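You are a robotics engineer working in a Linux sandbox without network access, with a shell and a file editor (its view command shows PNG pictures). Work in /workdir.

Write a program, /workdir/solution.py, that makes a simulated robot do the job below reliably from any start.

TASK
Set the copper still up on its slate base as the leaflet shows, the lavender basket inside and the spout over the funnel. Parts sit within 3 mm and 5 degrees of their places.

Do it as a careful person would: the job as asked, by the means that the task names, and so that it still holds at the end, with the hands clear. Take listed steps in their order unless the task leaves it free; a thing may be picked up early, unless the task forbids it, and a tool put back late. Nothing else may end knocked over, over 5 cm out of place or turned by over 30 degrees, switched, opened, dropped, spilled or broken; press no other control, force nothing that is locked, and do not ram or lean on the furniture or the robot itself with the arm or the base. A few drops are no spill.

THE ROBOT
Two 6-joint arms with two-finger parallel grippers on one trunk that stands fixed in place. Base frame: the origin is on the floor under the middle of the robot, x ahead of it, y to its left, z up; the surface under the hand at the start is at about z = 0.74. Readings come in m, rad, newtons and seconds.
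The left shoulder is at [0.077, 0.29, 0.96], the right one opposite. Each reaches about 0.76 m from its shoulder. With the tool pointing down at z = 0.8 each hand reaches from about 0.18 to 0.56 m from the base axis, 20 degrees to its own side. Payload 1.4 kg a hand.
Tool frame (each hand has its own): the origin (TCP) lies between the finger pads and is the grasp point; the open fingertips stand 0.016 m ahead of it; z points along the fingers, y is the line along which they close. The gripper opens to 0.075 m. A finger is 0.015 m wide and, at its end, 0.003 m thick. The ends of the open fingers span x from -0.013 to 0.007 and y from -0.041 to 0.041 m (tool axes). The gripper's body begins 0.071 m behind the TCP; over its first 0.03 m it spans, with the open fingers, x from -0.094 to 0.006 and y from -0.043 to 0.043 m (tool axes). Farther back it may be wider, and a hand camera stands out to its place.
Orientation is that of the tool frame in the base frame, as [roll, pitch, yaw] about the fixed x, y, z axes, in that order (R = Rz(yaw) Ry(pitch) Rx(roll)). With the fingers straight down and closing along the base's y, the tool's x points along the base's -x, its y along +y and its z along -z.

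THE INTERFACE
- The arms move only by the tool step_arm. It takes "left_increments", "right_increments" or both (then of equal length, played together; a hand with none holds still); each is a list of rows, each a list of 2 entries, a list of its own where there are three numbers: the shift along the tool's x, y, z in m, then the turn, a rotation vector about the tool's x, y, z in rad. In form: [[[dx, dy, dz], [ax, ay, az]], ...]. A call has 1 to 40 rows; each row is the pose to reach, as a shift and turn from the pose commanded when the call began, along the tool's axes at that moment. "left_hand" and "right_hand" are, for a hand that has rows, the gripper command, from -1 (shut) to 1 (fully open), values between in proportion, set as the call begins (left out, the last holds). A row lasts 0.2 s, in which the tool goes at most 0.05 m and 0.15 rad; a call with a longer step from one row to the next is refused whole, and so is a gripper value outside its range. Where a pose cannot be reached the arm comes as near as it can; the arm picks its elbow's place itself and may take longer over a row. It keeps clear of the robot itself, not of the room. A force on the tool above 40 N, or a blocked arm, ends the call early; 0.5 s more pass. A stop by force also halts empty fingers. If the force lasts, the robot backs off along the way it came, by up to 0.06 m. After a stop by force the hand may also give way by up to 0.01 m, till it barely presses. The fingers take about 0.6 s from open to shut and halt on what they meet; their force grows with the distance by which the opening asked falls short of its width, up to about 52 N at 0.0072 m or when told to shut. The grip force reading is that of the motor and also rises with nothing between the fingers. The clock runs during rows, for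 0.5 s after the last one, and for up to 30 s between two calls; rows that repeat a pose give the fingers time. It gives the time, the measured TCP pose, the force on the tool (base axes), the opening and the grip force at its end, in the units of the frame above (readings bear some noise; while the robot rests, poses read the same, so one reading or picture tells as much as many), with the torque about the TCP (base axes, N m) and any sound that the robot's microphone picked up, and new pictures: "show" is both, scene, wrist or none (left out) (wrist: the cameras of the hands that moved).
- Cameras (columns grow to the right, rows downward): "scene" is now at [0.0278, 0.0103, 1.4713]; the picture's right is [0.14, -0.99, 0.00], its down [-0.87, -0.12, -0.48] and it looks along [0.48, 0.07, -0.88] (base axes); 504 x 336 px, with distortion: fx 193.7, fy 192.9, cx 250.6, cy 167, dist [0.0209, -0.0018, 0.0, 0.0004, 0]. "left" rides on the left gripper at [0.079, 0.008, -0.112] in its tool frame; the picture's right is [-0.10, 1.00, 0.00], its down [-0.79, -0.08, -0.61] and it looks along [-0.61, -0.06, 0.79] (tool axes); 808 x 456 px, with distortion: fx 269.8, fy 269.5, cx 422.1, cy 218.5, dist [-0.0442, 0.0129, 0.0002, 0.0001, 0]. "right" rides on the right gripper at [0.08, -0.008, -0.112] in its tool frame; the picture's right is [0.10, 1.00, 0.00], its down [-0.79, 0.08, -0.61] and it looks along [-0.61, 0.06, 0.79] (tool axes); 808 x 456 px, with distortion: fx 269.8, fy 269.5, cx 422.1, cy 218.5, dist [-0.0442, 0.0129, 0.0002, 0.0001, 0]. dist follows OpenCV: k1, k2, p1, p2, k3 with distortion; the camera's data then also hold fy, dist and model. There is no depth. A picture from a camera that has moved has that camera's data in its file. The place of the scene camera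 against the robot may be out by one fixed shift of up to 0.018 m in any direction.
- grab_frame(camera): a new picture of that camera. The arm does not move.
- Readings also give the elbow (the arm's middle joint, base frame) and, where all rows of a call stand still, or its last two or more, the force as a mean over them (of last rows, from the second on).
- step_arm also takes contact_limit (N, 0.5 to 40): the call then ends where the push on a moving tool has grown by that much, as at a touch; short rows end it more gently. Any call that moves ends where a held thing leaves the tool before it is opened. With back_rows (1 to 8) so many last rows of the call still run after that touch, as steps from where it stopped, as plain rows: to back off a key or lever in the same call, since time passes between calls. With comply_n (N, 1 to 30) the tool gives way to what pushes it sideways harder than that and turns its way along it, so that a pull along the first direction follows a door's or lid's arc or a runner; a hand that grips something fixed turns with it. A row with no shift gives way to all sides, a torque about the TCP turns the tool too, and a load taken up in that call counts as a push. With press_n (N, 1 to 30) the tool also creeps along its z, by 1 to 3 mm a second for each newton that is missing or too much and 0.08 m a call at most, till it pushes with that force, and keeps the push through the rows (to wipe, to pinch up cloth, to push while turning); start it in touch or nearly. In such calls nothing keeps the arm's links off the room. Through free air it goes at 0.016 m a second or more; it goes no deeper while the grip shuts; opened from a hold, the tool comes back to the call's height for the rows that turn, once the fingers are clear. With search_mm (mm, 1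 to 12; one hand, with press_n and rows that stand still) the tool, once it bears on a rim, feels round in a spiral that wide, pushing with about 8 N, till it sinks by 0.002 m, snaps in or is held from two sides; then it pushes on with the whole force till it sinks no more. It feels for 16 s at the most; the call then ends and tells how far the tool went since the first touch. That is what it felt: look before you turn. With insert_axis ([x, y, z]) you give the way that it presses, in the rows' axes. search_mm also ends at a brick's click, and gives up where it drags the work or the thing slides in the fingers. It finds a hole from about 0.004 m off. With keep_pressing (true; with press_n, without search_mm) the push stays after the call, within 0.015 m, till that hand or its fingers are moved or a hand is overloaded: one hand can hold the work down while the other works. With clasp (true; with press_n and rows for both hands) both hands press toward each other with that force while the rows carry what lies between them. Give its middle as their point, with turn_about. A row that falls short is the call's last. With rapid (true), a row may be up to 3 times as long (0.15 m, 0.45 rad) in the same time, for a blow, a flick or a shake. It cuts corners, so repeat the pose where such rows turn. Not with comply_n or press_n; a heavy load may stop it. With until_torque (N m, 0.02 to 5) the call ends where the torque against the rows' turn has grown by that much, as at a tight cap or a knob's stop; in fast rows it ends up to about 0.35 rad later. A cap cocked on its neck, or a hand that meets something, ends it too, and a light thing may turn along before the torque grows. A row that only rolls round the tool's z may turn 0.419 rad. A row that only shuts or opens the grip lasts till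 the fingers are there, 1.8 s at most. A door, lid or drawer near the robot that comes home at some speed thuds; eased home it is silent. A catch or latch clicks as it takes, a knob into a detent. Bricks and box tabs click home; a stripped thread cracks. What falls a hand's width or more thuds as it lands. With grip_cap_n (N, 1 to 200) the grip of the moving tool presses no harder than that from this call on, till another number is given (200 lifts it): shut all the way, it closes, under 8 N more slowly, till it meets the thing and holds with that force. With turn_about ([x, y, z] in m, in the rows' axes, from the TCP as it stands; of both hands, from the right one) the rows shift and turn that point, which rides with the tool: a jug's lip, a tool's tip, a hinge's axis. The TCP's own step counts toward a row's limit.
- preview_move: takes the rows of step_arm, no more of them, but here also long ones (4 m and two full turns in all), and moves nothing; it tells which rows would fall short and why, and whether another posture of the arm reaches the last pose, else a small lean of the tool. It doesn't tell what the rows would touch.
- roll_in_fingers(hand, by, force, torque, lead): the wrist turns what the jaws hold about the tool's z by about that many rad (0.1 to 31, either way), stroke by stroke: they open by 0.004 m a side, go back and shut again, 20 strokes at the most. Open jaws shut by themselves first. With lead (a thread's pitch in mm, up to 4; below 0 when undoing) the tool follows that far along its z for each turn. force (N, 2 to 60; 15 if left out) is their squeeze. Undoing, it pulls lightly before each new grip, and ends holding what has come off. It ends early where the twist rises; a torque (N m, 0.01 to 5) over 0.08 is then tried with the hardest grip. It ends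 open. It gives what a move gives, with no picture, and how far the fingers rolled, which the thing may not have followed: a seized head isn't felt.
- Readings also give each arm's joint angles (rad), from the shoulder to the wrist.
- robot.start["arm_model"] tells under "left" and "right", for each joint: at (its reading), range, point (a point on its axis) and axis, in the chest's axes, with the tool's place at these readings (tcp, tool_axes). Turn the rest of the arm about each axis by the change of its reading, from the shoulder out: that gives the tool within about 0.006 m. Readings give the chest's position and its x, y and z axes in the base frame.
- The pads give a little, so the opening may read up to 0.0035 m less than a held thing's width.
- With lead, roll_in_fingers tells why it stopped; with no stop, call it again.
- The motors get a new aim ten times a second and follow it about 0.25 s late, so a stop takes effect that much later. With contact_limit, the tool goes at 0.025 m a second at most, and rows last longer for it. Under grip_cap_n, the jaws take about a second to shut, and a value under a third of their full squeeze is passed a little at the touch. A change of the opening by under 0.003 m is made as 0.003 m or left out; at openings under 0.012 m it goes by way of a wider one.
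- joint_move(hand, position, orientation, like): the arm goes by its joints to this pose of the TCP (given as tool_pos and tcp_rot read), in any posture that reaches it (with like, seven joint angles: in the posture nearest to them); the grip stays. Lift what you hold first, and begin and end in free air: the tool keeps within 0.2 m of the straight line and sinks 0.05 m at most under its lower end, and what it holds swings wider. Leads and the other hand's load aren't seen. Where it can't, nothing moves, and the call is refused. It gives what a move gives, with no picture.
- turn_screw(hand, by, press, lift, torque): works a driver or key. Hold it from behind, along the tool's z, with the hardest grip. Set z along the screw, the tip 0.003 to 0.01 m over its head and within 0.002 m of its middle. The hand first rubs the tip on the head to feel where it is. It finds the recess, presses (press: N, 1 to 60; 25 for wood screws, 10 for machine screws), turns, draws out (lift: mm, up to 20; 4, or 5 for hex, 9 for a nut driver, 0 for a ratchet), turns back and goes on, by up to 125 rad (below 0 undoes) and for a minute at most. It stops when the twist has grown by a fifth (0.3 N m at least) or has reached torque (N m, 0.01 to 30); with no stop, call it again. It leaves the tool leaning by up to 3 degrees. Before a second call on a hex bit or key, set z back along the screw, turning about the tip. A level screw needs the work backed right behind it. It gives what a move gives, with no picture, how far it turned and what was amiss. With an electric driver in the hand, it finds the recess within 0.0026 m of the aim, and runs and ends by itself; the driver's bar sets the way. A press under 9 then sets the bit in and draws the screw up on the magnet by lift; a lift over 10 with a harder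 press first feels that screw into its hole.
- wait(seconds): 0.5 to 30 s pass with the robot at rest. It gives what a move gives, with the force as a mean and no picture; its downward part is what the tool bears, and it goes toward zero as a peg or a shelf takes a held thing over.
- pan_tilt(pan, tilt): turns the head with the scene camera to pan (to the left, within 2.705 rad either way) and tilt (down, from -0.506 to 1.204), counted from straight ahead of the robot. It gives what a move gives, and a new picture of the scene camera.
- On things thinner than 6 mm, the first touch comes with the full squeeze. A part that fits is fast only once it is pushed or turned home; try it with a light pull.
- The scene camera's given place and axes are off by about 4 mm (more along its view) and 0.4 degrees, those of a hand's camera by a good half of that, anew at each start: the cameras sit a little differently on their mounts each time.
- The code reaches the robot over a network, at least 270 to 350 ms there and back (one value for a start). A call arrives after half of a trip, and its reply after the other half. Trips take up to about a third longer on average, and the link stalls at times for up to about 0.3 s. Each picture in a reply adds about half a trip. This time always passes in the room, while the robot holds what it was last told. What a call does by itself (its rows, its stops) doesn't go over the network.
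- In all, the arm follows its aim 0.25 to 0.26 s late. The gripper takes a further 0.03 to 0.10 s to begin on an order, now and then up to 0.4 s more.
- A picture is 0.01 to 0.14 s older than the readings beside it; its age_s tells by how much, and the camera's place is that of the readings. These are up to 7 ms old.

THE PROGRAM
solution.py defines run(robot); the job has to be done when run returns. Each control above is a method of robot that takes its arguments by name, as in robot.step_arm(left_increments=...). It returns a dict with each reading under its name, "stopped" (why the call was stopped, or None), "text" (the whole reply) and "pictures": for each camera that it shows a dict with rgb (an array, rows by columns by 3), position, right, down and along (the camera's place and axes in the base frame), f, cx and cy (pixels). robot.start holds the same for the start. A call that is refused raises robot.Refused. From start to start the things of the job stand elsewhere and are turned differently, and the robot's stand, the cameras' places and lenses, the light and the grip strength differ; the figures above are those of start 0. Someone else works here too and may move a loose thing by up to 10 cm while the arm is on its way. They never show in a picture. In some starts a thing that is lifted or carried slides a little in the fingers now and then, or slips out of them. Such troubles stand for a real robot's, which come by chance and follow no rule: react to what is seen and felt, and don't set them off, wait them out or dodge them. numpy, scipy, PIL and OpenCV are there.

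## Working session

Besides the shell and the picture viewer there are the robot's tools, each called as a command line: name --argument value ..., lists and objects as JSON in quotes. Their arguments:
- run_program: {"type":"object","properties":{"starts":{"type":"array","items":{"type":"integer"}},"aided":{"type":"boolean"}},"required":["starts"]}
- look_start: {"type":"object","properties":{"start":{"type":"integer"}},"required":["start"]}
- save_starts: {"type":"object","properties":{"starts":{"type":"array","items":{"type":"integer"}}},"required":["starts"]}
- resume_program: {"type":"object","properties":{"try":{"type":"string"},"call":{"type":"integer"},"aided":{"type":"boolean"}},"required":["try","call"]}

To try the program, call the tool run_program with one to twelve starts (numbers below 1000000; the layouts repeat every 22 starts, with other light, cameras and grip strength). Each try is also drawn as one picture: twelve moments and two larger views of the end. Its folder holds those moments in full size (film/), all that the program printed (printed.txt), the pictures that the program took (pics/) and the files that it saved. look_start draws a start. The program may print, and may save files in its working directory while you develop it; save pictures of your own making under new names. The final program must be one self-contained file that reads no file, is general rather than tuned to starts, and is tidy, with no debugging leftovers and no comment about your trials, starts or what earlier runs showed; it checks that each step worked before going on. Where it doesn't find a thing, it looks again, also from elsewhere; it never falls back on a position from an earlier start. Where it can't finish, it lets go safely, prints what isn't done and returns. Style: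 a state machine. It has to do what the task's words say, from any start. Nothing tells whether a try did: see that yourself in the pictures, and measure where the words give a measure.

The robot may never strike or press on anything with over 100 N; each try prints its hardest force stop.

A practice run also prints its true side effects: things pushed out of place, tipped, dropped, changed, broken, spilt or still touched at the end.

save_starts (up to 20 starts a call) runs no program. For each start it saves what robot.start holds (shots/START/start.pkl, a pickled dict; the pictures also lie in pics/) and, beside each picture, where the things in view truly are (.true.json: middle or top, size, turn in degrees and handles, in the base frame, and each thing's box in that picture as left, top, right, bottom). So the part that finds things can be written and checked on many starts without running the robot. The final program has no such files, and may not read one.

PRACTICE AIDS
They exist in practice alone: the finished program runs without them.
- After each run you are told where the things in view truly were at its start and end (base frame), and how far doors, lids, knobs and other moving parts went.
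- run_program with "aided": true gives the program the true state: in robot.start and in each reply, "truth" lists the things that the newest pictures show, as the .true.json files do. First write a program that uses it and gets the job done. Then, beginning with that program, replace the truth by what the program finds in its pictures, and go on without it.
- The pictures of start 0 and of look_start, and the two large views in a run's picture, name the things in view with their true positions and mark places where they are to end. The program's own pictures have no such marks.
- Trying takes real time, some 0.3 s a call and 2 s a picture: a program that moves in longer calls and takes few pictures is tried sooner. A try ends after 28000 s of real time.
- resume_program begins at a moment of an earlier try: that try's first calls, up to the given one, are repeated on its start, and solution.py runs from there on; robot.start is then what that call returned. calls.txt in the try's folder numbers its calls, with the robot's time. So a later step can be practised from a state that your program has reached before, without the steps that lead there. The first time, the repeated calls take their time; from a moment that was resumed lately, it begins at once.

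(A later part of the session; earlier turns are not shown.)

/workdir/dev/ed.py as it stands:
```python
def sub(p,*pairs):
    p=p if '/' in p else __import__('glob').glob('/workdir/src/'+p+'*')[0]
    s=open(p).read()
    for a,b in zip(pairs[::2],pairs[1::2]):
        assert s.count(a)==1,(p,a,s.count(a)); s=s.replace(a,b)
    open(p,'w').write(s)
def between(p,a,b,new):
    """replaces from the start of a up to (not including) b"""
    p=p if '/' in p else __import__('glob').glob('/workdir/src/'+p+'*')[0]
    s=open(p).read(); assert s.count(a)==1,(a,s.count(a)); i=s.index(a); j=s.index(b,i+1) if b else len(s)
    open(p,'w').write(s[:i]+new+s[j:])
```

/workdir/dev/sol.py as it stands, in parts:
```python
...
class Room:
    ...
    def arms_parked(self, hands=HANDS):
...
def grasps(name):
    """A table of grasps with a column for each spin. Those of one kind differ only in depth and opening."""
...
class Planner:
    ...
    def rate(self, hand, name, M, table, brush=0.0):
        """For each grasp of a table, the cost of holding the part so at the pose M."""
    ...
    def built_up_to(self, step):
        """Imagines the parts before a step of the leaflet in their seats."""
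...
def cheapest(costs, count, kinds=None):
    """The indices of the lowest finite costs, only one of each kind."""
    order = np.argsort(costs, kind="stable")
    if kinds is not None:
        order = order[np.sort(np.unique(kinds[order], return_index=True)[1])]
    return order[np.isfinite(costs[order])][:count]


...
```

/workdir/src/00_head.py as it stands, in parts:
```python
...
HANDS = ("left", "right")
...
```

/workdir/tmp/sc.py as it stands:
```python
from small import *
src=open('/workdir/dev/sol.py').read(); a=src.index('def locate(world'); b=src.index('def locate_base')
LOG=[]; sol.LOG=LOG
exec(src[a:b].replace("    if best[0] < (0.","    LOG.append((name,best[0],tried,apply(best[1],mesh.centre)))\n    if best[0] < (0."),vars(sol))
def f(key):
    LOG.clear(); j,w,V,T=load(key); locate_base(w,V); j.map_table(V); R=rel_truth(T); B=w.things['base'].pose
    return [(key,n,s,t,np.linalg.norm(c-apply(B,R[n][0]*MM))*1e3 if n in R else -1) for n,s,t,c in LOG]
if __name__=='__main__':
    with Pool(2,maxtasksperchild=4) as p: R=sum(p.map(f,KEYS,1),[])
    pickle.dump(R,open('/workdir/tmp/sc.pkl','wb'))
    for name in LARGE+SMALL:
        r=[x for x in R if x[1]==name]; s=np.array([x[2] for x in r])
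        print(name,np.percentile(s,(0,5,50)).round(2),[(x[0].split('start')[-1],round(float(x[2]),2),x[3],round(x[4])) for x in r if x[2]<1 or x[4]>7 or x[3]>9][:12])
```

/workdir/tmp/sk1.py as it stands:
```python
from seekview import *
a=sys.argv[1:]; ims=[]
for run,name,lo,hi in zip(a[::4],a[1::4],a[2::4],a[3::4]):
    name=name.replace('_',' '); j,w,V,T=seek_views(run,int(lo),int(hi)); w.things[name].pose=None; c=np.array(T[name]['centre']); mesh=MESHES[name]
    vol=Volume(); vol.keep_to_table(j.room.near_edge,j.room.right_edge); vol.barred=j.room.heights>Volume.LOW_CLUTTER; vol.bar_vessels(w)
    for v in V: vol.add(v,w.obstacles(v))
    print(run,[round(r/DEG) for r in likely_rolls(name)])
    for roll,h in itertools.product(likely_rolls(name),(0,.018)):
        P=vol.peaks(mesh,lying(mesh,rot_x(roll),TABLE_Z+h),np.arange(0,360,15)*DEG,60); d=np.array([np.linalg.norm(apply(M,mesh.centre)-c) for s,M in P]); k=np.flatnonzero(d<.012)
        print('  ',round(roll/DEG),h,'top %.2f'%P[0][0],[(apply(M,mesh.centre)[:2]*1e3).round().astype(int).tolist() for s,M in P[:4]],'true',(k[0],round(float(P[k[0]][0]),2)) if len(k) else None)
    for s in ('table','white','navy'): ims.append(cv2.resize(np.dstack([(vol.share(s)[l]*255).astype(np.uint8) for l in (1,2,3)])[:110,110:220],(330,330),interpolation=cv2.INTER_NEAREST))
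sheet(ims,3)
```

```bash
cd /workdir && cat > tmp/e9.py <<'E'
from ed import *
between('65','            """The mean of the three best grasps','        table, M = grasps(name), self.world.things[name].pose\n        steps','''            """The mean of the three best grasps at a step; a missing one counts as poorer than the best."""
            with self.built_up_to(step), self.room.arms_parked():
                costs = np.min([table["cost"] + self.rate(hand, name, M, table, self.BRUSH) for hand in HANDS], 0).ravel()
            best = np.r_[costs[cheapest(costs, 3, table["kind"].ravel())], [np.inf] * 3][:3]
            return np.minimum(best, min(best[0], 100) + 15).mean()

''')
E
./py tmp/e9.py && ./fk 0 1 2 3 4 5 6 7 8 10 11 12 13 14 15 16 17 18 19 20 21 31 45 46 47 48 50 52 55 62 64 2>&1 | cut -c1-260
```

```text
1 184 calls 26s ther:r7 !The still is set up.
0 206 calls 33s ther:rT14 !The still is set up.
2 201 calls 25s pot:rT12 !The still is set up.
3 190 calls 23s ther:l9 !The still is set up.
5 190 calls 21s !The still is set up.
4 191 calls 26s funn:r10 !The still is set up.
7 189 calls 30s ther:r10 !The still is set up.
6 219 calls 31s pot:rT12 pipe:rT13 !The still is set up.
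8 198 calls 28s pipe:rA21 !The still is set up.
10 207 calls 45s ther:lT14 pipe:rA13 !The still is set up.
11 204 calls 41s pot:rT10 pipe:rA14 ther:l7 !The still is set up.
12 198 calls 35s ther:rT20 !The still is set up.
13 211 calls 38s pipe:rT12 ther:rT16 !The still is set up.
14 214 calls 52s pot:r8 pipe:rT9 ther:rT18 !The still is set up.
15 200 calls 28s ther:lT19 !The still is set up.
17 191 calls 29s ther:rT19 !The still is set up.
16 213 calls 40s pipe:rT10 pipe:l8 ther:rT18 !The still is set up.
19 197 calls 27s pot:r12 pipe:rA15 !The still is set up.
18 220 calls 44s funn:rT14 (lift HIT -2) pipe:rT9 ther:r46 !The still is set up.
20 214 calls 38s ther:lT18 pipe:rA12 !The still is set up.
21 209 calls 42s pipe:lT49 pipe:lA13 !The still is set up.
31 200 calls 28s pot:rT13 !The still is set up.
45 185 calls 31s !The still is set up.
46 203 calls 31s pot:rT12 !The still is set up.
47 189 calls 23s ther:l9 !The still is set up.
48 191 calls 32s funn:r10 !The still is set up.
50 213 calls 28s pot:rT12 pipe:rA16 !The still is set up.
52 195 calls 38s pipe:rA24 !The still is set up.
55 204 calls 44s pot:rT10 pipe:rA14 ther:l7 !The still is set up.
62 220 calls 45s funn:rT13 (lift HIT -2) pipe:rT9 ther:r45 !The still is set up.
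64 208 calls 44s ther:lT18 pipe:rA12 !The still is set up.
```

```bash
cd /workdir && ls && wc -l src/* && grep -n "\.find(" dev/*.py tmp/sc.py tmp/sk1.py src/* | head; cat st; cat rp; cat mk; free -m
```

```text
__pycache__
build.py
dev
fk
lg
mk
pics
py
rp
runs
shots
solution.py
src
st
start0
tb
tmp
   101 src/00_head.py
   122 src/10_kinematics.py
   154 src/20_mesh.py
    72 src/30_shapes.py
   397 src/40_vision.py
   420 src/50_find.py
   212 src/60_room.py
   354 src/65_plan.py
   149 src/70_motion.py
   564 src/80_job.py
  2545 total
#!/bin/bash
cd /workdir; ls -d "$@" | sed 's/runs.//' | xargs -P2 -n1 ./py dev/surveytest.py | sort | cut -c1-250
#!/bin/bash
cd /workdir; ls -d runs/$1* | sed 's/runs.//' | xargs -P2 -n1 ./py dev/replay.py | sort | cut -c1-250
#!/bin/bash
# ./mk ['{"stop":..,"resume":..}']  -> solution.py with dev hooks
cd /workdir; python build.py; cat dev/sol.py dev/harness.py > solution.py; echo "${1:-{\}}" > tmp/cfg.json; python -m py_compile solution.py; cat tmp/cfg.json
               total        used        free      shared  buff/cache   available
Mem:            3984         324        3685          13         197        3659
Swap:              0           0           0
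```

```bash
cd /workdir && cat src/00_head.py src/10_kinematics.py src/30_shapes.py
```

```text
"""Sets up the copper still on its slate base, in the order of the leaflet.

The hand cameras fit known outlines of the parts; the same fit calibrates the soft arms.
A state machine then takes each part through look, plan, pick, carry, seat and check.
"""
import collections
import contextlib
import functools
import itertools

import cv2
import numpy as np
from scipy import linalg, ndimage, sparse
from scipy.spatial import cKDTree
from scipy.spatial.distance import cdist
from scipy.spatial.transform import Rotation

MM = 0.001
DEG = np.pi / 180
TABLE_Z = 0.74
DECK_FRONT, DECK_TOP = 0.1566, 0.855
HANDS = ("left", "right")
X, Y, Z = np.eye(3)


# ---------------------------------------------------------------- poses

def turn(vector):
    return cv2.Rodrigues(np.asarray(vector, float))[0]


def turn_vector(R):
    return Rotation.from_matrix(R).as_rotvec()


def rot(axis, angle):
    """Turns about the x, y or z axis (0, 1, 2), one for each angle."""
    i, j = (axis + 1) % 3, (axis + 2) % 3
    R = np.zeros(np.shape(angle) + (3, 3))
    R[..., axis, axis] = 1
    R[..., i, i] = R[..., j, j] = np.cos(angle)
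    R[..., j, i] = np.sin(angle)
    R[..., i, j] = -R[..., j, i]
    return R


rot_x, rot_y, rot_z = (functools.partial(rot, axis) for axis in range(3))


def pose(R=np.eye(3), p=(0, 0, 0)):
    M = np.zeros(np.broadcast_shapes(R.shape[:-2], np.shape(p)[:-1]) + (4, 4))
    M[..., :3, :3], M[..., :3, 3], M[..., 3, 3] = R, p, 1
    return M


def shift(x=0.0, y=0.0, z=0.0):
    return pose(p=(x, y, z))


def inverse(M):
    back = np.swapaxes(M[..., :3, :3], -1, -2)
    return pose(back, -(back @ M[..., :3, 3:])[..., 0])


def apply(M, points):
    """Points carried by one pose, or one set of points (k, 3) carried by each of many poses."""
    if M.ndim > 2:
        return points @ np.swapaxes(M[..., :3, :3], -1, -2) + M[..., None, :3, 3]
    return np.asarray(points) @ M[:3, :3].T + M[:3, 3]


def offset(A, B):
    """The shift and the turn vector, in the room's axes, that take the pose A to the pose B."""
    return np.r_[B[:3, 3] - A[:3, 3], turn_vector(B[:3, :3] @ A[:3, :3].T)]


def nudged(M, by):
    return pose(turn(by[3:]) @ M[:3, :3], M[:3, 3] + by[:3])


def unit(v):
    return v / (np.linalg.norm(v, axis=-1, keepdims=True) + 1e-12)


def angle_between(a, b):
    return np.arccos(np.clip(unit(a) @ unit(b), -1, 1))


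def wrap(a):
    return (a + np.pi) % (2 * np.pi) - np.pi


def heading(v):
    return np.arctan2(v[1], v[0])


def pointing_down(yaw=0.0, pitch=0.0, roll=0.0):
    """Tool axes with the fingers down, then leant by pitch towards the bearing yaw."""
    return rot_z(yaw) @ rot_y(np.pi - pitch) @ rot_z(roll)


# ---------------------------------------------------------------- the arms

SHOULDER = {"left": np.array([0.06, 0.3, 0.96]), "right": np.array([0.06, -0.3, 0.96])}
UPPER_ARM, FOREARM, WRIST = 0.264, np.array([-0.06, 0, 0.245]), 0.074
HAND = np.array([0.044, 0, 0.1663])
JOINT_AXIS = (2, 1, 1, 1, 0, 2)
JOINT_LOW = np.array([-2.58, -1.536, 0.035, -1.536, -1.536, -2.059])
JOINT_HIGH = np.array([2.58, 2.059, 3.054, 1.536, 1.536, 2.059])
LINK_MASS = ((1, 1.2, (0, 0, 0.13)), (2, 0.9, (-0.05, 0, 0.12)), (3, 0.45, (0, 0, 0.06)),
             (4, 0.35, (0, 0, 0)), (5, 0.7, (0.005, 0, 0.07)))
MOUNT = {"left": pose(turn(np.array([-28.44, -31.36, 91.77]) * DEG), (0.0796, 0.0078, -0.1119)),
         "right": pose(turn(np.array([-30.56, -27.73, 81.10]) * DEG), (0.0796, -0.0078, -0.1123))}


def link_frames(hand, q):
    """For joint angles (..., 6): the frame after each joint, then the tool's."""
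    frames = [np.eye(4)]
    for k, origin in enumerate((SHOULDER[hand], (0.02, 0, 0), (0, 0, UPPER_ARM), FOREARM, (0, 0, WRIST), (0, 0, 0))):
        frames.append(frames[-1] @ pose(rot(JOINT_AXIS[k], q[..., k]), origin))
    return frames[1:] + [frames[-1] @ shift(*HAND)]


def forward(hand, q):
    return link_frames(hand, q)[-1]


def solve_joints(hand, M, offsets=0.0):
    """Joint angles for tool poses (..., 4, 4) and how far they stay from every limit (rad)."""
    R = M[..., :3, :3]
    wrist = M[..., :3, 3] - R @ HAND - SHOULDER[hand]
    yaw = np.arctan2(wrist[..., 1], wrist[..., 0])
    c, s = np.cos(yaw)[..., None], np.sin(yaw)[..., None]
    ahead, aside = c * R[..., 0, :] + s * R[..., 1, :], c * R[..., 1, :] - s * R[..., 0, :]
    pitch = np.arctan2(ahead[..., 2], R[..., 2, 2]) % (2 * np.pi)
    x = np.hypot(wrist[..., 0], wrist[..., 1]) - 0.02 - WRIST * np.sin(pitch)
    z = wrist[..., 2] - WRIST * np.cos(pitch)
    length = np.linalg.norm(FOREARM)
    cos_elbow = (x * x + z * z - UPPER_ARM ** 2 - length ** 2) / (2 * UPPER_ARM * length)
    elbow = np.arccos(np.clip(cos_elbow, -1, 1))
    q1 = np.arctan2(x, z) - np.arctan2(length * np.sin(elbow), UPPER_ARM + length * np.cos(elbow))
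    q2 = elbow - np.arctan2(FOREARM[0], FOREARM[2])
    q = np.stack([yaw, q1, q2, pitch - q1 - q2, np.arcsin(np.clip(-aside[..., 2], -1, 1)),
                  np.arctan2(aside[..., 0], aside[..., 1])], -1)
    margin = np.minimum(q - offsets - JOINT_LOW, JOINT_HIGH - q + offsets).min(-1)
    return q, np.minimum(margin, np.where(cos_elbow < 1, elbow - 0.25, 0.75 - cos_elbow))


def joint_twists(frames):
    """Columns: the motion (shift at the origin, turn) that each joint gives to the hand."""
    axes = np.array([F[:3, k] for F, k in zip(frames, JOINT_AXIS)])
    points = np.array([F[:3, 3] for F in frames[:6]])
    return np.hstack([np.cross(points, axes), axes]).T


def weight_torques(frames, masses):
    """The joint torques of weights, given as rows of link, mass and place on that link."""
    twists, torque = joint_twists(frames), np.zeros(6)
    for link, mass, centre in masses:
        weight = -9.81 * mass * Z
        torque[:link + 1] += (np.r_[weight, np.cross(apply(frames[link], centre), weight)] @ twists)[:link + 1]
    return torque


class Calibration:
    """How an arm truly stands against its readings.

    The values are joint offsets (6), sag per torque (4), the camera's seat (6) and the trunk's (6).
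    The play is what the latest picture showed beyond these.
    """

    USUAL = np.r_[np.array([0, 0.5, -0.58, 0.3, 0, 0, 0.04, 0.03, 0.5, 1.36]) * DEG,
                  [0] * 8, -1.8 * MM, 0, -0.8 * DEG, 0]
    SPREAD = np.r_[np.array([0.5, 0.35, 0.4, 2.8, 1.7, 3.3, 0.02, 0.02, 0.1, 0.12]) * DEG,
                   np.array([1.6, 1.6, 4.2]) * MM, [0.22 * DEG] * 3, [1.4 * MM] * 3, [0.07 * DEG] * 3]
    TRUNK_SPREAD = np.array([0, 0, 1.3 * MM, 0.2 * DEG, 0.27 * DEG, 0])
    PLAY = np.array([0.08, 0.05, 0.06, 0.1, 0.1, 0.12]) * DEG
    CHEST = np.array([0, 0, 0.96])
    ZEROED_AT = np.array([0, 0.25, 1.6, np.pi - 1.85, 0, 0])
    STOP_BEYOND = 0.03

    def __init__(self, hand):
        self.hand = hand
        self.values = self.USUAL.copy()
        self.play = np.zeros(6)
        self.payload = ()

    def torques(self, frames):
        return weight_torques(frames, LINK_MASS + self.payload)

    def error(self, q):
        return self.values[:6] + np.r_[0, self.values[6:10], 0] * self.torques(link_frames(self.hand, q))

    def trunk(self):
        return pose(turn(self.values[19:22]), self.CHEST + self.values[16:19]) @ shift(*-self.CHEST)

    def seat(self):
        """Where the arm of the readings stands: on the trunk, and shifted so that its offsets cancel in one posture."""
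        read, true = forward(self.hand, self.ZEROED_AT + np.outer((0, 1), self.values[:6]))[:, :3, 3]
        return self.trunk() @ shift(*read - true)

    def seat_twists(self):
        """Columns: how each joint offset shifts the seat."""
        frames = link_frames(self.hand, self.ZEROED_AT)
        twists = joint_twists(frames)
        return np.vstack([np.cross(frames[-1][:3, 3], twists[3:].T).T - twists[:3], np.zeros((3, 6))])

    def mount(self):
        return MOUNT[self.hand] @ pose(turn(self.values[13:16]), self.values[10:13])

    def frames(self, q, play):
        """The true link frames at the joint readings q."""
        return self.seat() @ np.array(link_frames(self.hand, q + self.error(q) + play))

    def solve(self, M):
        """The true joint angles for true tool poses, and their margin to the readings' limits and the joints' stops."""
        q, margin = solve_joints(self.hand, inverse(self.seat()) @ M, self.values[:6])
        return q, np.minimum(margin, solve_joints(self.hand, inverse(self.trunk()) @ M)[1] + self.STOP_BEYOND)

    def joints_for(self, M):
        """The joint readings at which the tool truly has the pose M."""
        q = self.solve(M)[0] - self.play
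        return q - self.error(q - self.error(q))
# ---------------------------------------------------------------- shapes (mm)

FINGER_SECTIONS = (
    (-60, (6.1, 1.1), (8.8, 21.7), (-88.3, 25.7), -79.8), (-50, (5.6, 1.4), (9, 20.1), (-72.8, 23.7), -61.1),
    (-40, (5.4, 1.6), (8.7, 16.5), (-56.3, 18.8), -44.5), (-30, (5.4, 1.3), (8.7, 12.3), (-43.7, 14.9), -36.5),
    (-20, (5.6, 0.8), (8.5, 8.3), (-34.7, 10.5), -30.2), (-10, (5.8, 0.3), (8, 5.6), (-26.1, 6.9), -24.2),
    (0, (6.1, 0.1), (7.9, 4.1), (-17.3, 5.1), -17.7), (8, (6.1, -0.1), (7.7, 2.8), (-9.6, 3.7), -10.9),
    (14.8, (5.8, -0.1), (6.8, 2.1), (-3.4, 2.5), -4.5))
FINGERS = {side: Mesh(loft([[(x, side * y, z) for x, y in (a, b, c, (d, 0))][::side]
                            for z, a, b, c, d in FINGER_SECTIONS], "iron")) for side in (1, -1)}
PALM = Mesh(box((-94, -44, -100), (10, 44, -60), "iron"))


def stand(radius, height):
    inner = radius - 4.1
    legs = [box((inner + 0.8, -8, 12), (radius - 0.7, 8, height - 12.5), "iron", pose(rot_z(k * 90 * DEG)))
            for k in range(4)]
    return Mesh(lathe((inner, 0, "iron"), (radius, 0), (radius, 12.5), (inner, 12.5), (inner, 0)),
                lathe((inner, height - 13, "iron"), (radius, height - 13), (radius, height), (inner + 1.1, height),
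                      (inner, height - 1.5), (inner, height - 13)), *legs)


def ring(x, inner, outer):
    return lathe((inner, 18, "brass"), (outer, 18), (outer - 1.3, 26), (inner + 1.1, 26), (inner, 18), at=shift(x * MM))


def slab(length, width):
    corners = np.array([(-1, -1), (1, -1), (1, 1), (-1, 1)])
    return loft([[(*xy, z) for xy in corners * (length / 2 - bevel, width / 2 - bevel)]
                 for bevel, z in ((2, 0), (0, 2), (0, 16.6), (1.4, 18))], "slate")


def drilled(x):
    return lathe((0, 19, "hole"), (7, 19), (7, 20.1), (0, 20.1), sides=16, at=shift(x * MM))


WIDE_RING, MIDDLE_RING, SMALL_RING = -92.5, 47.5, 119.6
PEG = ((0, -13, "brass"), (3, -13), (5, -9), (5, 0), (10.4, 0), (10.4, 5))
HOLES = (2.5, 62.5, 132.5)
MESHES = {
    "base": Mesh(slab(315.4, 130.1),
                 ring(WIDE_RING, 26.9, 44.4), ring(MIDDLE_RING, 25.6, 34.4), ring(SMALL_RING, 23.8, 28.6)),
    "burner": Mesh(lathe((0, 0, "brass"), (24, 0), (25, 1.5), (25, 21.7), (20, 27.8), (7, 30), (7, 38),
                         (3.1, 38, "white"), (3.1, 44), (0, 44))),
    "wide stand": stand(50.2, 60),
    "boiler": Mesh(lathe((0, 0, "copper"), (44.2, 0), (44.2, 8), (50.9, 8), (53.8, 15.7), (55, 29.8), (52, 44),
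                         (44, 55), (34.5, 60), (34.5, 62), (28.8, 62), (28.8, 77), (25.6, 77, "inside"),
                         (25.6, 20), (0, 20))),
    "basket": Mesh(lathe((0, 0, "steel"), (21.6, 0), (23.9, 3.3), (23.9, 33.7), (28, 33.7), (28, 35.8),
                         (23.4, 35.8, "lavender"), (3.9, 40.2, "brass"), (3.9, 44.8), (6.9, 44.8), (6.9, 56.8),
                         (5, 59), (0, 59))),
    "dome": Mesh(lathe((0, 40, "inside"), (31, 30), (31, 0, "copper"), (34, 0), (34, 16.8), (40, 24), (42, 32.8),
                       (39, 43), (28, 53), (11.5, 63), (11.5, 83), (8.7, 83, "inside"), (6.8, 77), (6.8, 60), (0, 60))),
    "flask": Mesh(lathe((0, 0, "glass"), (22, 0), (22.1, 8.8, "navy"), (22.1, 25.7, "glass"), (22, 30.7), (11.5, 43),
                        (11.5, 55), (7.9, 55, "inside"), (7.9, 35), (0, 35))),
    "funnel": Mesh(lathe((2.8, 0, "white"), (4.2, 0), (6.1, 3.8), (6.1, 13.5), (11.5, 13.5), (20, 24.7), (20.2, 30.8, "navy"),
                         (20.3, 34), (18.3, 34, "white"), (18.4, 25.2), (3.9, 14.8, "inside"), (2.8, 0))),
    "tall stand": stand(40.2, 90),
    "pot": Mesh(lathe((0, 0, "copper"), (34, 0), (34, 8), (41, 8), (41, 65.8), (37.8, 65.8, "inside"),
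                      (37.8, 15), (0, 15)),
                lathe((0, 50, "brass"), (11.5, 50), (11.5, 90), (8.6, 90, "inside"), (6.7, 84), (6.7, 70), (0, 70)),
                bent_tube((40, 23.7), (72, 20.6), (72, 8.8), 5.6, 3.3, "brass", 12)),
    "pipe": Mesh(lathe(*PEG, (9.5, 5), (9.5, 40), (6.3, 40, "inside"), (4.7, 36), (4.7, 20), (0, 20), sides=32),
                 bent_tube((7, 25), (140, 5.9), (140, -23), 13, 6, "copper"),
                 lathe(*PEG, (0, 5), sides=32, at=shift(140 * MM, 0, -25 * MM))),
    "thermometer": Mesh(lathe((0, 0, "steel"), (1.8, 0), (3.6, 4), (3.6, 14, "cork"), (9, 14), (9.4, 26),
                              (6, 26, "white"), (6, 58.8), (4, 62), (0, 62), sides=24)),
    "block": Mesh(box((-162.5, -24, 0), (162.5, 24, 20), "oak"), box((-157.5, -20, 20), (-117.5, 20, 45), "oak"),
                  *map(drilled, HOLES)),
}
MASS = {"burner": 0.07, "wide stand": 0.19, "boiler": 0.33, "basket": 0.07, "dome": 0.12, "flask": 0.045, "funnel": 0.02,
        "tall stand": 0.19, "pot": 0.26, "pipe": 0.1, "thermometer": 0.02}
```

```bash
cd /workdir && cat src/40_vision.py
```

```text
# ---------------------------------------------------------------- pictures and the fit of outlines

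BEARINGS = 8
PLANES = np.float32([[1 / 3, 1.2, 0], [1 / 3, -1.2, 1.2], [1 / 3, 0, -1.2]])  # from red, green and blue
TONE_PLANES = np.float32([[1 / 3, 1, 0], [1 / 3, -1, -1], [1 / 3, 0, 1]])


def tool_pose(reply, hand):
    R = Rotation.from_euler("xyz", reply[hand + "_tcp_rot"]).as_matrix()
    return pose(R, reply[hand + "_tool_pos"])


def sample(image, uv, method=cv2.INTER_LINEAR):
    """The image's values at pixel places (..., 2)."""
    flat = np.asarray(uv, np.float32).reshape(-1, 2)
    padded = np.vstack([flat, np.zeros((-len(flat) % 1024 + 1024, 2), np.float32)]).reshape(-1, 1024, 2)
    values = cv2.remap(image, padded, None, method, borderMode=cv2.BORDER_REPLICATE)
    return values.reshape((-1,) + image.shape[2:])[:len(flat)].reshape(uv.shape[:-1] + image.shape[2:])


class View:
    """One picture of a hand camera, with the arm's state when it was taken."""

    def __init__(self, calibration, picture, q, gap):
        self.calibration, self.hand, self.q, self.gap = calibration, calibration.hand, q, gap
        self.rgb = picture["rgb"]
        self.focal = np.array([picture["f"], picture.get("fy", picture["f"])])
        self.middle = np.array([picture["cx"], picture["cy"]])
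        self.distortion = picture.get("dist", np.zeros(5))
        self.play = np.zeros(6)
        self.update()
        self.clear = 1 - self.mask(np.concatenate([apply(M, mesh.quads) for mesh, M in self.gripper()]))
        self.usual = np.zeros(self.clear.shape, np.float32)  # how much each pixel looks like what is known to be there
        self.distances = self.edge_distances()
        self.soft, self.table_tones = cv2.GaussianBlur(self.rgb, (0, 0), 0.6), np.float32(0)
        self.table_tones = self.tones_of_table()

    def update(self):
        self.frames = self.calibration.frames(self.q, self.play)
        self.tool = self.frames[-1]
        self.camera = self.tool @ self.calibration.mount()
        self.eye = self.camera[:3, 3]

    def project(self, points):
        """Pixel places of points of the room, and whether they fall into the picture."""
        local = (points - self.eye) @ self.camera[:3, :3]
        xy = np.clip(local[..., :2] / np.maximum(local[..., 2:], 1e-3), -2.2, 2.2)
        k1, k2, p1, p2, k3 = self.distortion
        x, y = xy[..., 0], xy[..., 1]
        r2 = x * x + y * y
        radial = 1 + r2 * (k1 + r2 * (k2 + r2 * k3))
        u = (x * radial + 2 * p1 * x * y + p2 * (r2 + 2 * x * x)) * self.focal[0] + self.middle[0]
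        v = (y * radial + p1 * (r2 + 2 * y * y) + 2 * p2 * x * y) * self.focal[1] + self.middle[1]
        rows, columns = self.rgb.shape[:2]
        inside = (local[..., 2] > 0.02) & (u > 3) & (u < columns - 4) & (v > 3) & (v < rows - 4)
        return np.stack([u, v], -1), inside

    def gripper(self):
        """The meshes of the hand's two fingers and its body, with their poses."""
        return [(mesh, self.tool @ shift(y=side * self.gap / 2)) for side, mesh in FINGERS.items()] + [(PALM, self.tool)]

    def mask(self, quads):
        """Ones at the pixels that some quads of the room cover, and a little beyond."""
        mask = np.zeros(self.rgb.shape[:2], np.uint8)
        for quad in self.project(quads)[0]:
            cv2.fillConvexPoly(mask, quad.round().astype(np.int32), 1)
        return cv2.dilate(mask, np.ones((7, 7), np.uint8))

    def tones(self, uv=None):
        """Brightness, redness and blueness, of all pixels or at some places, as logarithms with the table top's at zero."""
        return np.log((self.soft if uv is None else sample(self.soft, uv)) + np.float32(8)) @ TONE_PLANES - self.table_tones

    def tones_of_table(self):
        uv, seen = self.sees(np.mgrid[0.18:0.62:0.008, -0.25:0.55:0.008, TABLE_Z:1].reshape(3, -1).T)
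        table = self.tones(uv[seen] if seen.sum() > 100 else np.argwhere(self.clear.T)[::50])
        low, high = np.percentile(table[:, 0], (45, 90))
        return np.median(table[(table[:, 0] >= low) & (table[:, 0] <= high)], 0)

    def edge_distances(self):
        """One picture below the other for each bearing: quarter pixels to the nearest edge of that bearing."""
        smooth = cv2.GaussianBlur(self.rgb @ PLANES, (0, 0), 0.8)
        du, dv = (cv2.Sobel(smooth, cv2.CV_32F, k, 1 - k) / 8 for k in (1, 0))
        uu, vv, uv = (du * du).sum(2), (dv * dv).sum(2), (du * dv).sum(2)
        bearing = np.arctan2(2 * uv, uu - vv) / 2
        strength = 1000 * np.sqrt(uu + vv) / (smooth[..., 0] + 30)
        edges = cv2.Canny(*((strength * f(bearing)).astype(np.int16) for f in (np.cos, np.sin)), 30, 55, L2gradient=True)
        edges = (edges > 0) & (self.clear > 0)
        steps = bearing / np.pi * BEARINGS
        others = [~edges | (np.abs((steps - k + BEARINGS / 2) % BEARINGS - BEARINGS / 2) > 0.9) for k in range(BEARINGS)]
        distances = [cv2.distanceTransform(mask.astype(np.uint8), cv2.DIST_L2, 3) for mask in others]
        return np.minimum(4 * np.vstack(distances), 255).astype(np.uint8)

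    def distance_to_edge(self, uv, normal):
        rows = self.rgb.shape[0]
        bearing = np.round(np.arctan2(normal[:, 1], normal[:, 0]) / np.pi * BEARINGS) % BEARINGS
        places = np.stack([uv[..., 0], np.clip(uv[..., 1], 0, rows - 1) + np.float32(rows * bearing)], -1)
        return sample(self.distances, places, cv2.INTER_NEAREST) / np.float32(4)

    def sees(self, points):
        uv, inside = self.project(points)
        return uv, inside & (sample(self.clear, uv, cv2.INTER_NEAREST) > 0)

    def edges_across(self, uv, normal, reach):
        """The strongest edges on short lines across an outline: their offsets (px) and contrasts."""
        steps = np.arange(-reach - 1, reach + 1.25, 0.5)
        tangent = normal[:, ::-1] * (1, -1)
        lines = uv[:, None] + steps[:, None] * normal[:, None]
        profile = sum(sample(self.rgb, lines + k * tangent[:, None], cv2.INTER_CUBIC) @ PLANES for k in (-1, 0, 1)) / 3
        slope = np.linalg.norm(profile[:, 3:] - profile[:, :-3], axis=2)
        a, b, c = slope[:, :-2], slope[:, 1:-1], slope[:, 2:]
        peak = (b > a) & (b >= c)
        offset = steps[1:-4] + 0.75 + peak * 0.25 * (a - c) / np.minimum(a - 2 * b + c, -1e-6)
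        contrast = peak * b / ((profile[:, 4:-1, 0] + profile[:, 1:-4, 0]) / 2 + 30)
        best = np.argsort(-contrast, axis=1)[:, :4]
        return np.take_along_axis(offset, best, 1), np.take_along_axis(contrast, best, 1)


def behind_deck(eyes, points):
    """Whether the robot's own deck hides points from eyes above it."""
    ahead, down = DECK_FRONT + 8 * MM - eyes[..., 0], eyes[..., 2] - DECK_TOP
    return (ahead > 0) & (down * (points - eyes)[..., 0] < ahead * (eyes - points)[..., 2])


def in_sight(eye, points, obstacles):
    """Which points are behind none of some meshes at their poses."""
    seen, points = ~behind_deck(eye, points), points + 2 * MM * unit(eye - points)
    for mesh, M in obstacles:
        back = inverse(M)
        seen[seen] = mesh.cast(apply(back, eye), apply(back, points[seen]))[0] > 1
    return seen


class Outline:
    """What a view should show of a mesh at a pose."""

    def __init__(self, view, mesh, M, others=(), spacing=3.0, masked=True):
        points, normal, rim, face = mesh.outline(apply(inverse(M), view.eye), spacing / view.focal[0])
        points, normal = apply(M, points), normal @ M[:3, :3].T
        uv, seen = view.sees(points) if masked else view.project(points)
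        seen[seen] = in_sight(view.eye, points[seen], others)
        self.points, self.uv, self.rim, self.stuff = points[seen], uv[seen], rim[seen], mesh.stuff[face[seen]]
        normal, self.round = normal[seen], mesh.round[face[seen]]
        along = unit(np.cross(self.points - view.eye, normal))
        self.normal = unit(view.project(self.points + 1e-4 * along)[0] - self.uv)[:, ::-1] * (1, -1)
        gain = ((view.project(self.points + 1e-4 * normal)[0] - self.uv) * self.normal).sum(1) / 1e-4
        self.normal *= np.sign(gain)[:, None]
        pull = normal * np.abs(gain)[:, None]
        facet_moment = self.round * (np.cross(self.points - M[:3, 3], pull) @ M[:3, 2])
        self.wrench = np.hstack([pull, np.cross(self.points, pull) - np.outer(facet_moment, M[:3, 2])])

    def __len__(self):
        return len(self.uv)

    def only(self, chosen):
        for field in ("points", "uv", "rim", "round", "stuff", "normal", "wrench"):
            setattr(self, field, getattr(self, field)[chosen])
        return self

    def flow(self, view):
        """How the pixels move with each part of a twist."""
        ways = [np.broadcast_to(axis, self.points.shape) for axis in (X, Y, Z)]
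        ways += [np.cross(axis, self.points) for axis in (X, Y, Z)]
        return np.stack([(view.project(self.points + 1e-4 * way)[0] - self.uv) / 1e-4 for way in ways], -1)

    def match(self, view, reach):
        """For each point, the offset of the likeliest edge and a weight for it."""
        offset, contrast = view.edges_across(self.uv, self.normal, reach)
        merit = np.clip(contrast - 0.04, 0, 0.25) ** 1.5 * np.exp(-0.5 * (2.5 * offset / reach) ** 2)
        best = merit.argmax(1)[:, None]
        offset, merit = np.take_along_axis(offset, best, 1)[:, 0], np.take_along_axis(merit, best, 1)[:, 0]
        return offset, merit / (merit + 0.008) / (1 + (3 * offset / reach) ** 2) * np.where(self.rim, 1, 0.6)


def finger_outlines(view):
    fingers = view.gripper()[:2]
    outlines = [Outline(view, *finger, [other], masked=False) for finger, other in zip(fingers, fingers[::-1])]
    return [o.only(o.rim & (apply(inverse(view.tool), o.points)[:, 2] > -44 * MM)) for o in outlines]


def twists_about(point, R=np.eye(3)):
    """Columns: shifts along, and turns about, the axes R set at a point."""
    return np.block([[R, np.cross(point, R.T).T], [np.zeros((3, 3)), R]])


class Thing:
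    """A thing's pose is in the room's frame, or in the tool frame of the hand that holds it."""

    def __init__(self, name, mesh, slot):
        self.name, self.mesh, self.slot = name, mesh, slice(slot, slot + 6)
        self.pose, self.holder = None, None

    def centre(self):
        return apply(self.pose, self.mesh.centre)


class World:
    """All that is estimated, with one covariance: both arms' calibrations, the things' poses and some views' play."""

    EDGE_NOISE = 0.5
    FREE_POINTS = 30
    DRIFT = 0.08 * MM

    def __init__(self):
        size = len(Calibration.SPREAD)
        self.arms = {hand: Calibration(hand) for hand in HANDS}
        self.arm_slot = {hand: slice(k * size, (k + 1) * size) for k, hand in enumerate(HANDS)}
        self.things = {name: Thing(name, mesh, 2 * size + 6 * k) for k, (name, mesh) in enumerate(MESHES.items())}
        self.first_covariance = np.diag(np.r_[Calibration.SPREAD, Calibration.SPREAD, np.ones(6 * len(MESHES))] ** 2)
        seats = np.r_[16:22, size + 16:size + 22]
        self.first_covariance[np.ix_(seats, seats)] += np.tile(np.diag(Calibration.TRUNK_SPREAD ** 2), (2, 2))
        self.covariance = self.first_covariance.copy()
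        self.tools, self.views = {}, []
        self.steady = None  # a view whose hand holds still with its load while the other one moves

    def play_slot(self, view):
        first = len(self.first_covariance) + 6 * self.views.index(view)
        return slice(first, first + 6)

    def admit(self, view, earlier=(), slack=1.0):
        """Makes a new view's play one of the unknowns, and drops that of all others but some earlier ones."""
        kept = [each for each in self.views if each in earlier]
        index = np.r_[(slice(len(self.first_covariance)), *map(self.play_slot, kept))]
        self.covariance = linalg.block_diag(self.covariance[np.ix_(index, index)], np.diag(slack * Calibration.PLAY) ** 2)
        self.views = kept + [view]
        return view

    def put(self, name, M, spread, holder=None, about=(0, 0, 0)):
        """Sets a thing's pose afresh. The spread is of shifts, and of turns about a point of its mesh."""
        thing = self.things[name]
        thing.pose, thing.holder = M.copy(), holder
        self.covariance[thing.slot, :] = self.covariance[:, thing.slot] = 0
        ways = twists_about(M[:3, :3] @ about) * spread
        self.covariance[thing.slot, thing.slot] = ways @ ways.T

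    def age(self):
        """Lets all estimates grow a little less sure."""
        for slot in self.arm_slot.values():
            self.covariance[slot, slot] += np.diag(np.square(0.015 * Calibration.SPREAD))
        self.jolt(self.things, self.DRIFT)

    def jolt(self, names, spread):
        """Allows for things having been pushed a little along the table."""
        for name in names:
            slot = self.things[name].slot
            self.covariance[slot, slot] += np.diag(np.square(spread * np.array([1, 1, 0.3, 2, 2, 6])))

    def known(self):
        return [name for name, thing in self.things.items() if thing.pose is not None]

    def bearer(self, thing, view):
        """The view that tells where the hand stands that holds a thing, or None."""
        return next((each for each in (view, self.steady) if each is not None and each.hand == thing.holder), None)

    def in_room(self, thing, view=None):
        if thing.holder is None:
            return thing.pose
        bearer = self.bearer(thing, view)
        return (self.tools[thing.holder] if bearer is None else bearer.tool) @ thing.pose

    def obstacles(self, view=None, but=None):
        hand = [] if self.steady in (None, view) else self.steady.gripper()
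        return hand + [(thing.mesh, self.in_room(thing, view)) for thing in self.things.values()
                       if thing.pose is not None and thing.name != but]

    def outline(self, view, name, M=None, spacing=3.0):
        thing = self.things[name]
        return Outline(view, thing.mesh, self.in_room(thing, view) if M is None else M, self.obstacles(view, name), spacing)

    def snapshot(self):
        return ({hand: arm.values.copy() for hand, arm in self.arms.items()}, self.covariance.copy(),
                {name: (None if t.pose is None else t.pose.copy(), t.holder) for name, t in self.things.items()},
                {view: view.play.copy() for view in self.views})

    def restore(self, snapshot):
        values, covariance, poses, plays = snapshot
        self.covariance, self.views = covariance.copy(), list(plays)
        for hand in HANDS:
            self.arms[hand].values = values[hand].copy()
        for name, (M, holder) in poses.items():
            self.things[name].pose, self.things[name].holder = None if M is None else M.copy(), holder
        for view, play in plays.items():
            view.play[:] = play
            view.update()

    def motions(self, view):
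        """How the tool and the camera of a view move with each unknown."""
        slot, twists = self.arm_slot[view.hand].start, joint_twists(view.frames)
        tool = np.zeros((6, len(self.covariance)))
        tool[:, slot:slot + 6], tool[:, self.play_slot(view)] = twists + view.calibration.seat_twists(), twists
        tool[:, slot + 6:slot + 10] = (twists * view.calibration.torques(view.frames))[:, 1:5]
        tool[:, slot + 16:slot + 22] = twists_about(Calibration.CHEST)
        camera = tool.copy()
        camera[:, slot + 10:slot + 16] = twists_about(view.eye, view.camera[:3, :3])
        return tool, camera

    def search(self, views, names):
        """A coarse step for all estimates: tries many within their spread and keeps the best on the edges."""
        count = len(self.covariance)
        root, seen = np.linalg.cholesky(self.covariance), []
        for view in views:
            camera = self.motions(view)[1]
            for outline, motion in filter(None, (self.relative_motion(view, name, camera, 3) for name in names)):
                if len(outline) >= 8:
                    seen.append((view, outline, motion @ root))
        if not seen:
            return np.zeros(count)
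        total = sum(len(outline) for _, outline, _ in seen)
        seen = [(view, outline.only(slice(None, None, total // 400 + 1)), motion) for view, outline, motion in seen]
        flows = [outline.flow(view) @ motion for view, outline, motion in seen]
        stacked = np.concatenate(flows).reshape(-1, count)
        power, ways = np.linalg.eigh(stacked.T @ stacked / (len(stacked) / 2))
        ways, pixels = ways[:, power > 0.3], np.sqrt(power[power > 0.3])
        if not len(pixels):
            return np.zeros(count)
        flows = [np.float32(flow @ ways).reshape(-1, len(pixels)).T for flow in flows]
        random = np.random.default_rng(0)
        tries = random.normal(0, 1.3, (int(np.clip(20 * np.prod(np.maximum(pixels / 2, 1)), 300, 4000)), len(pixels)))
        blur = max(2.0, pixels.max() / 3)
        while True:
            score = -0.004 * (tries ** 2).sum(1)
            for (view, outline, _), flow in zip(seen, flows):
                uv = np.float32(outline.uv) + (np.float32(tries) @ flow).reshape(len(tries), -1, 2)
                near = 1 / (1 + (view.distance_to_edge(uv, outline.normal) / blur) ** 2)
                score += near @ np.where(outline.rim, 1, 0.6) / (len(stacked) / 2)
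            best = tries[np.argsort(-score)[:max(5, len(tries) // 40)]]
            if blur < 1.2:
                return root @ ways @ best[0]
            blur *= 0.75
            tries = np.vstack([best, np.repeat(best, 24, 0)])
            tries[len(best):] += random.normal(0, 1, tries[len(best):].shape) * np.minimum(0.7, 0.8 * blur / pixels)

    def fit(self, views, names, reaches=(4, 3, 2, 1.5), fingers=False, search=False, moved=0.0):
        """Moves all estimates so that the named things' outlines lie on edges in the views.

        They may begin by having moved away from the middle of their spread.
        """
        prior, moved = np.linalg.inv(self.covariance), moved + np.zeros(len(self.covariance))
        if search:
            moved += self.advance(self.search(views, names))
        for reach in reaches:
            normal, pull = prior.copy(), -prior @ moved
            for view in views:
                tool, camera = self.motions(view)
                seen = [self.relative_motion(view, name, camera, reach) for name in names]
                if fingers:
                    seen += [(outline, tool - camera) for outline in finger_outlines(view)]
                for outline, motion in filter(None, seen):
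                    if len(outline) < 8:
                        continue
                    offset, weight = outline.match(view, reach)
                    weight *= min(1, self.FREE_POINTS / (weight.sum() + 1e-9)) / max(self.EDGE_NOISE, reach / 6) ** 2
                    weighted = outline.wrench.T * weight
                    normal += motion.T @ (weighted @ outline.wrench) @ motion
                    pull += motion.T @ (weighted @ offset)
            moved += self.advance(np.linalg.solve(normal, pull))
        self.covariance = np.linalg.inv(normal)

    def relative_motion(self, view, name, camera, reach):
        """A thing's outline in a view, and how it moves against the camera with each unknown."""
        thing = self.things[name]
        bearer = self.bearer(thing, view)
        if thing.pose is None or (thing.holder is not None and bearer is None):
            return None
        M = self.in_room(thing, view)
        if not view.project(apply(M, thing.mesh.corners[::7]))[1].any():
            return None
        if thing.holder is None:
            motion = -camera
            motion[:, thing.slot] = twists_about(M[:3, 3])
        else:
            motion = self.motions(bearer)[0] - camera
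            motion[:, thing.slot] = twists_about(M[:3, 3], bearer.tool[:3, :3])
        return self.outline(view, name, M, max(2.5, reach)), motion

    def advance(self, step):
        for hand in HANDS:
            self.arms[hand].values += step[self.arm_slot[hand]]
        for thing in self.things.values():
            if thing.pose is not None:
                thing.pose = nudged(thing.pose, step[thing.slot])
        for view in self.views:
            view.play += step[self.play_slot(view)]
            view.update()
        return step

    def support(self, views, name, M=None):
        """The share of a thing's visible rim that lies on an edge, and how many rim points are visible."""
        good = total = 0
        for view in views:
            outline = self.outline(view, name, M)
            if len(outline):
                offset, contrast = view.edges_across(outline.uv, outline.normal, 2)
                good += (((np.abs(offset) < 1.0) & (contrast > 0.07)).any(1) & outline.rim).sum()
                total += outline.rim.sum()
        return good / max(total, 1), total
```

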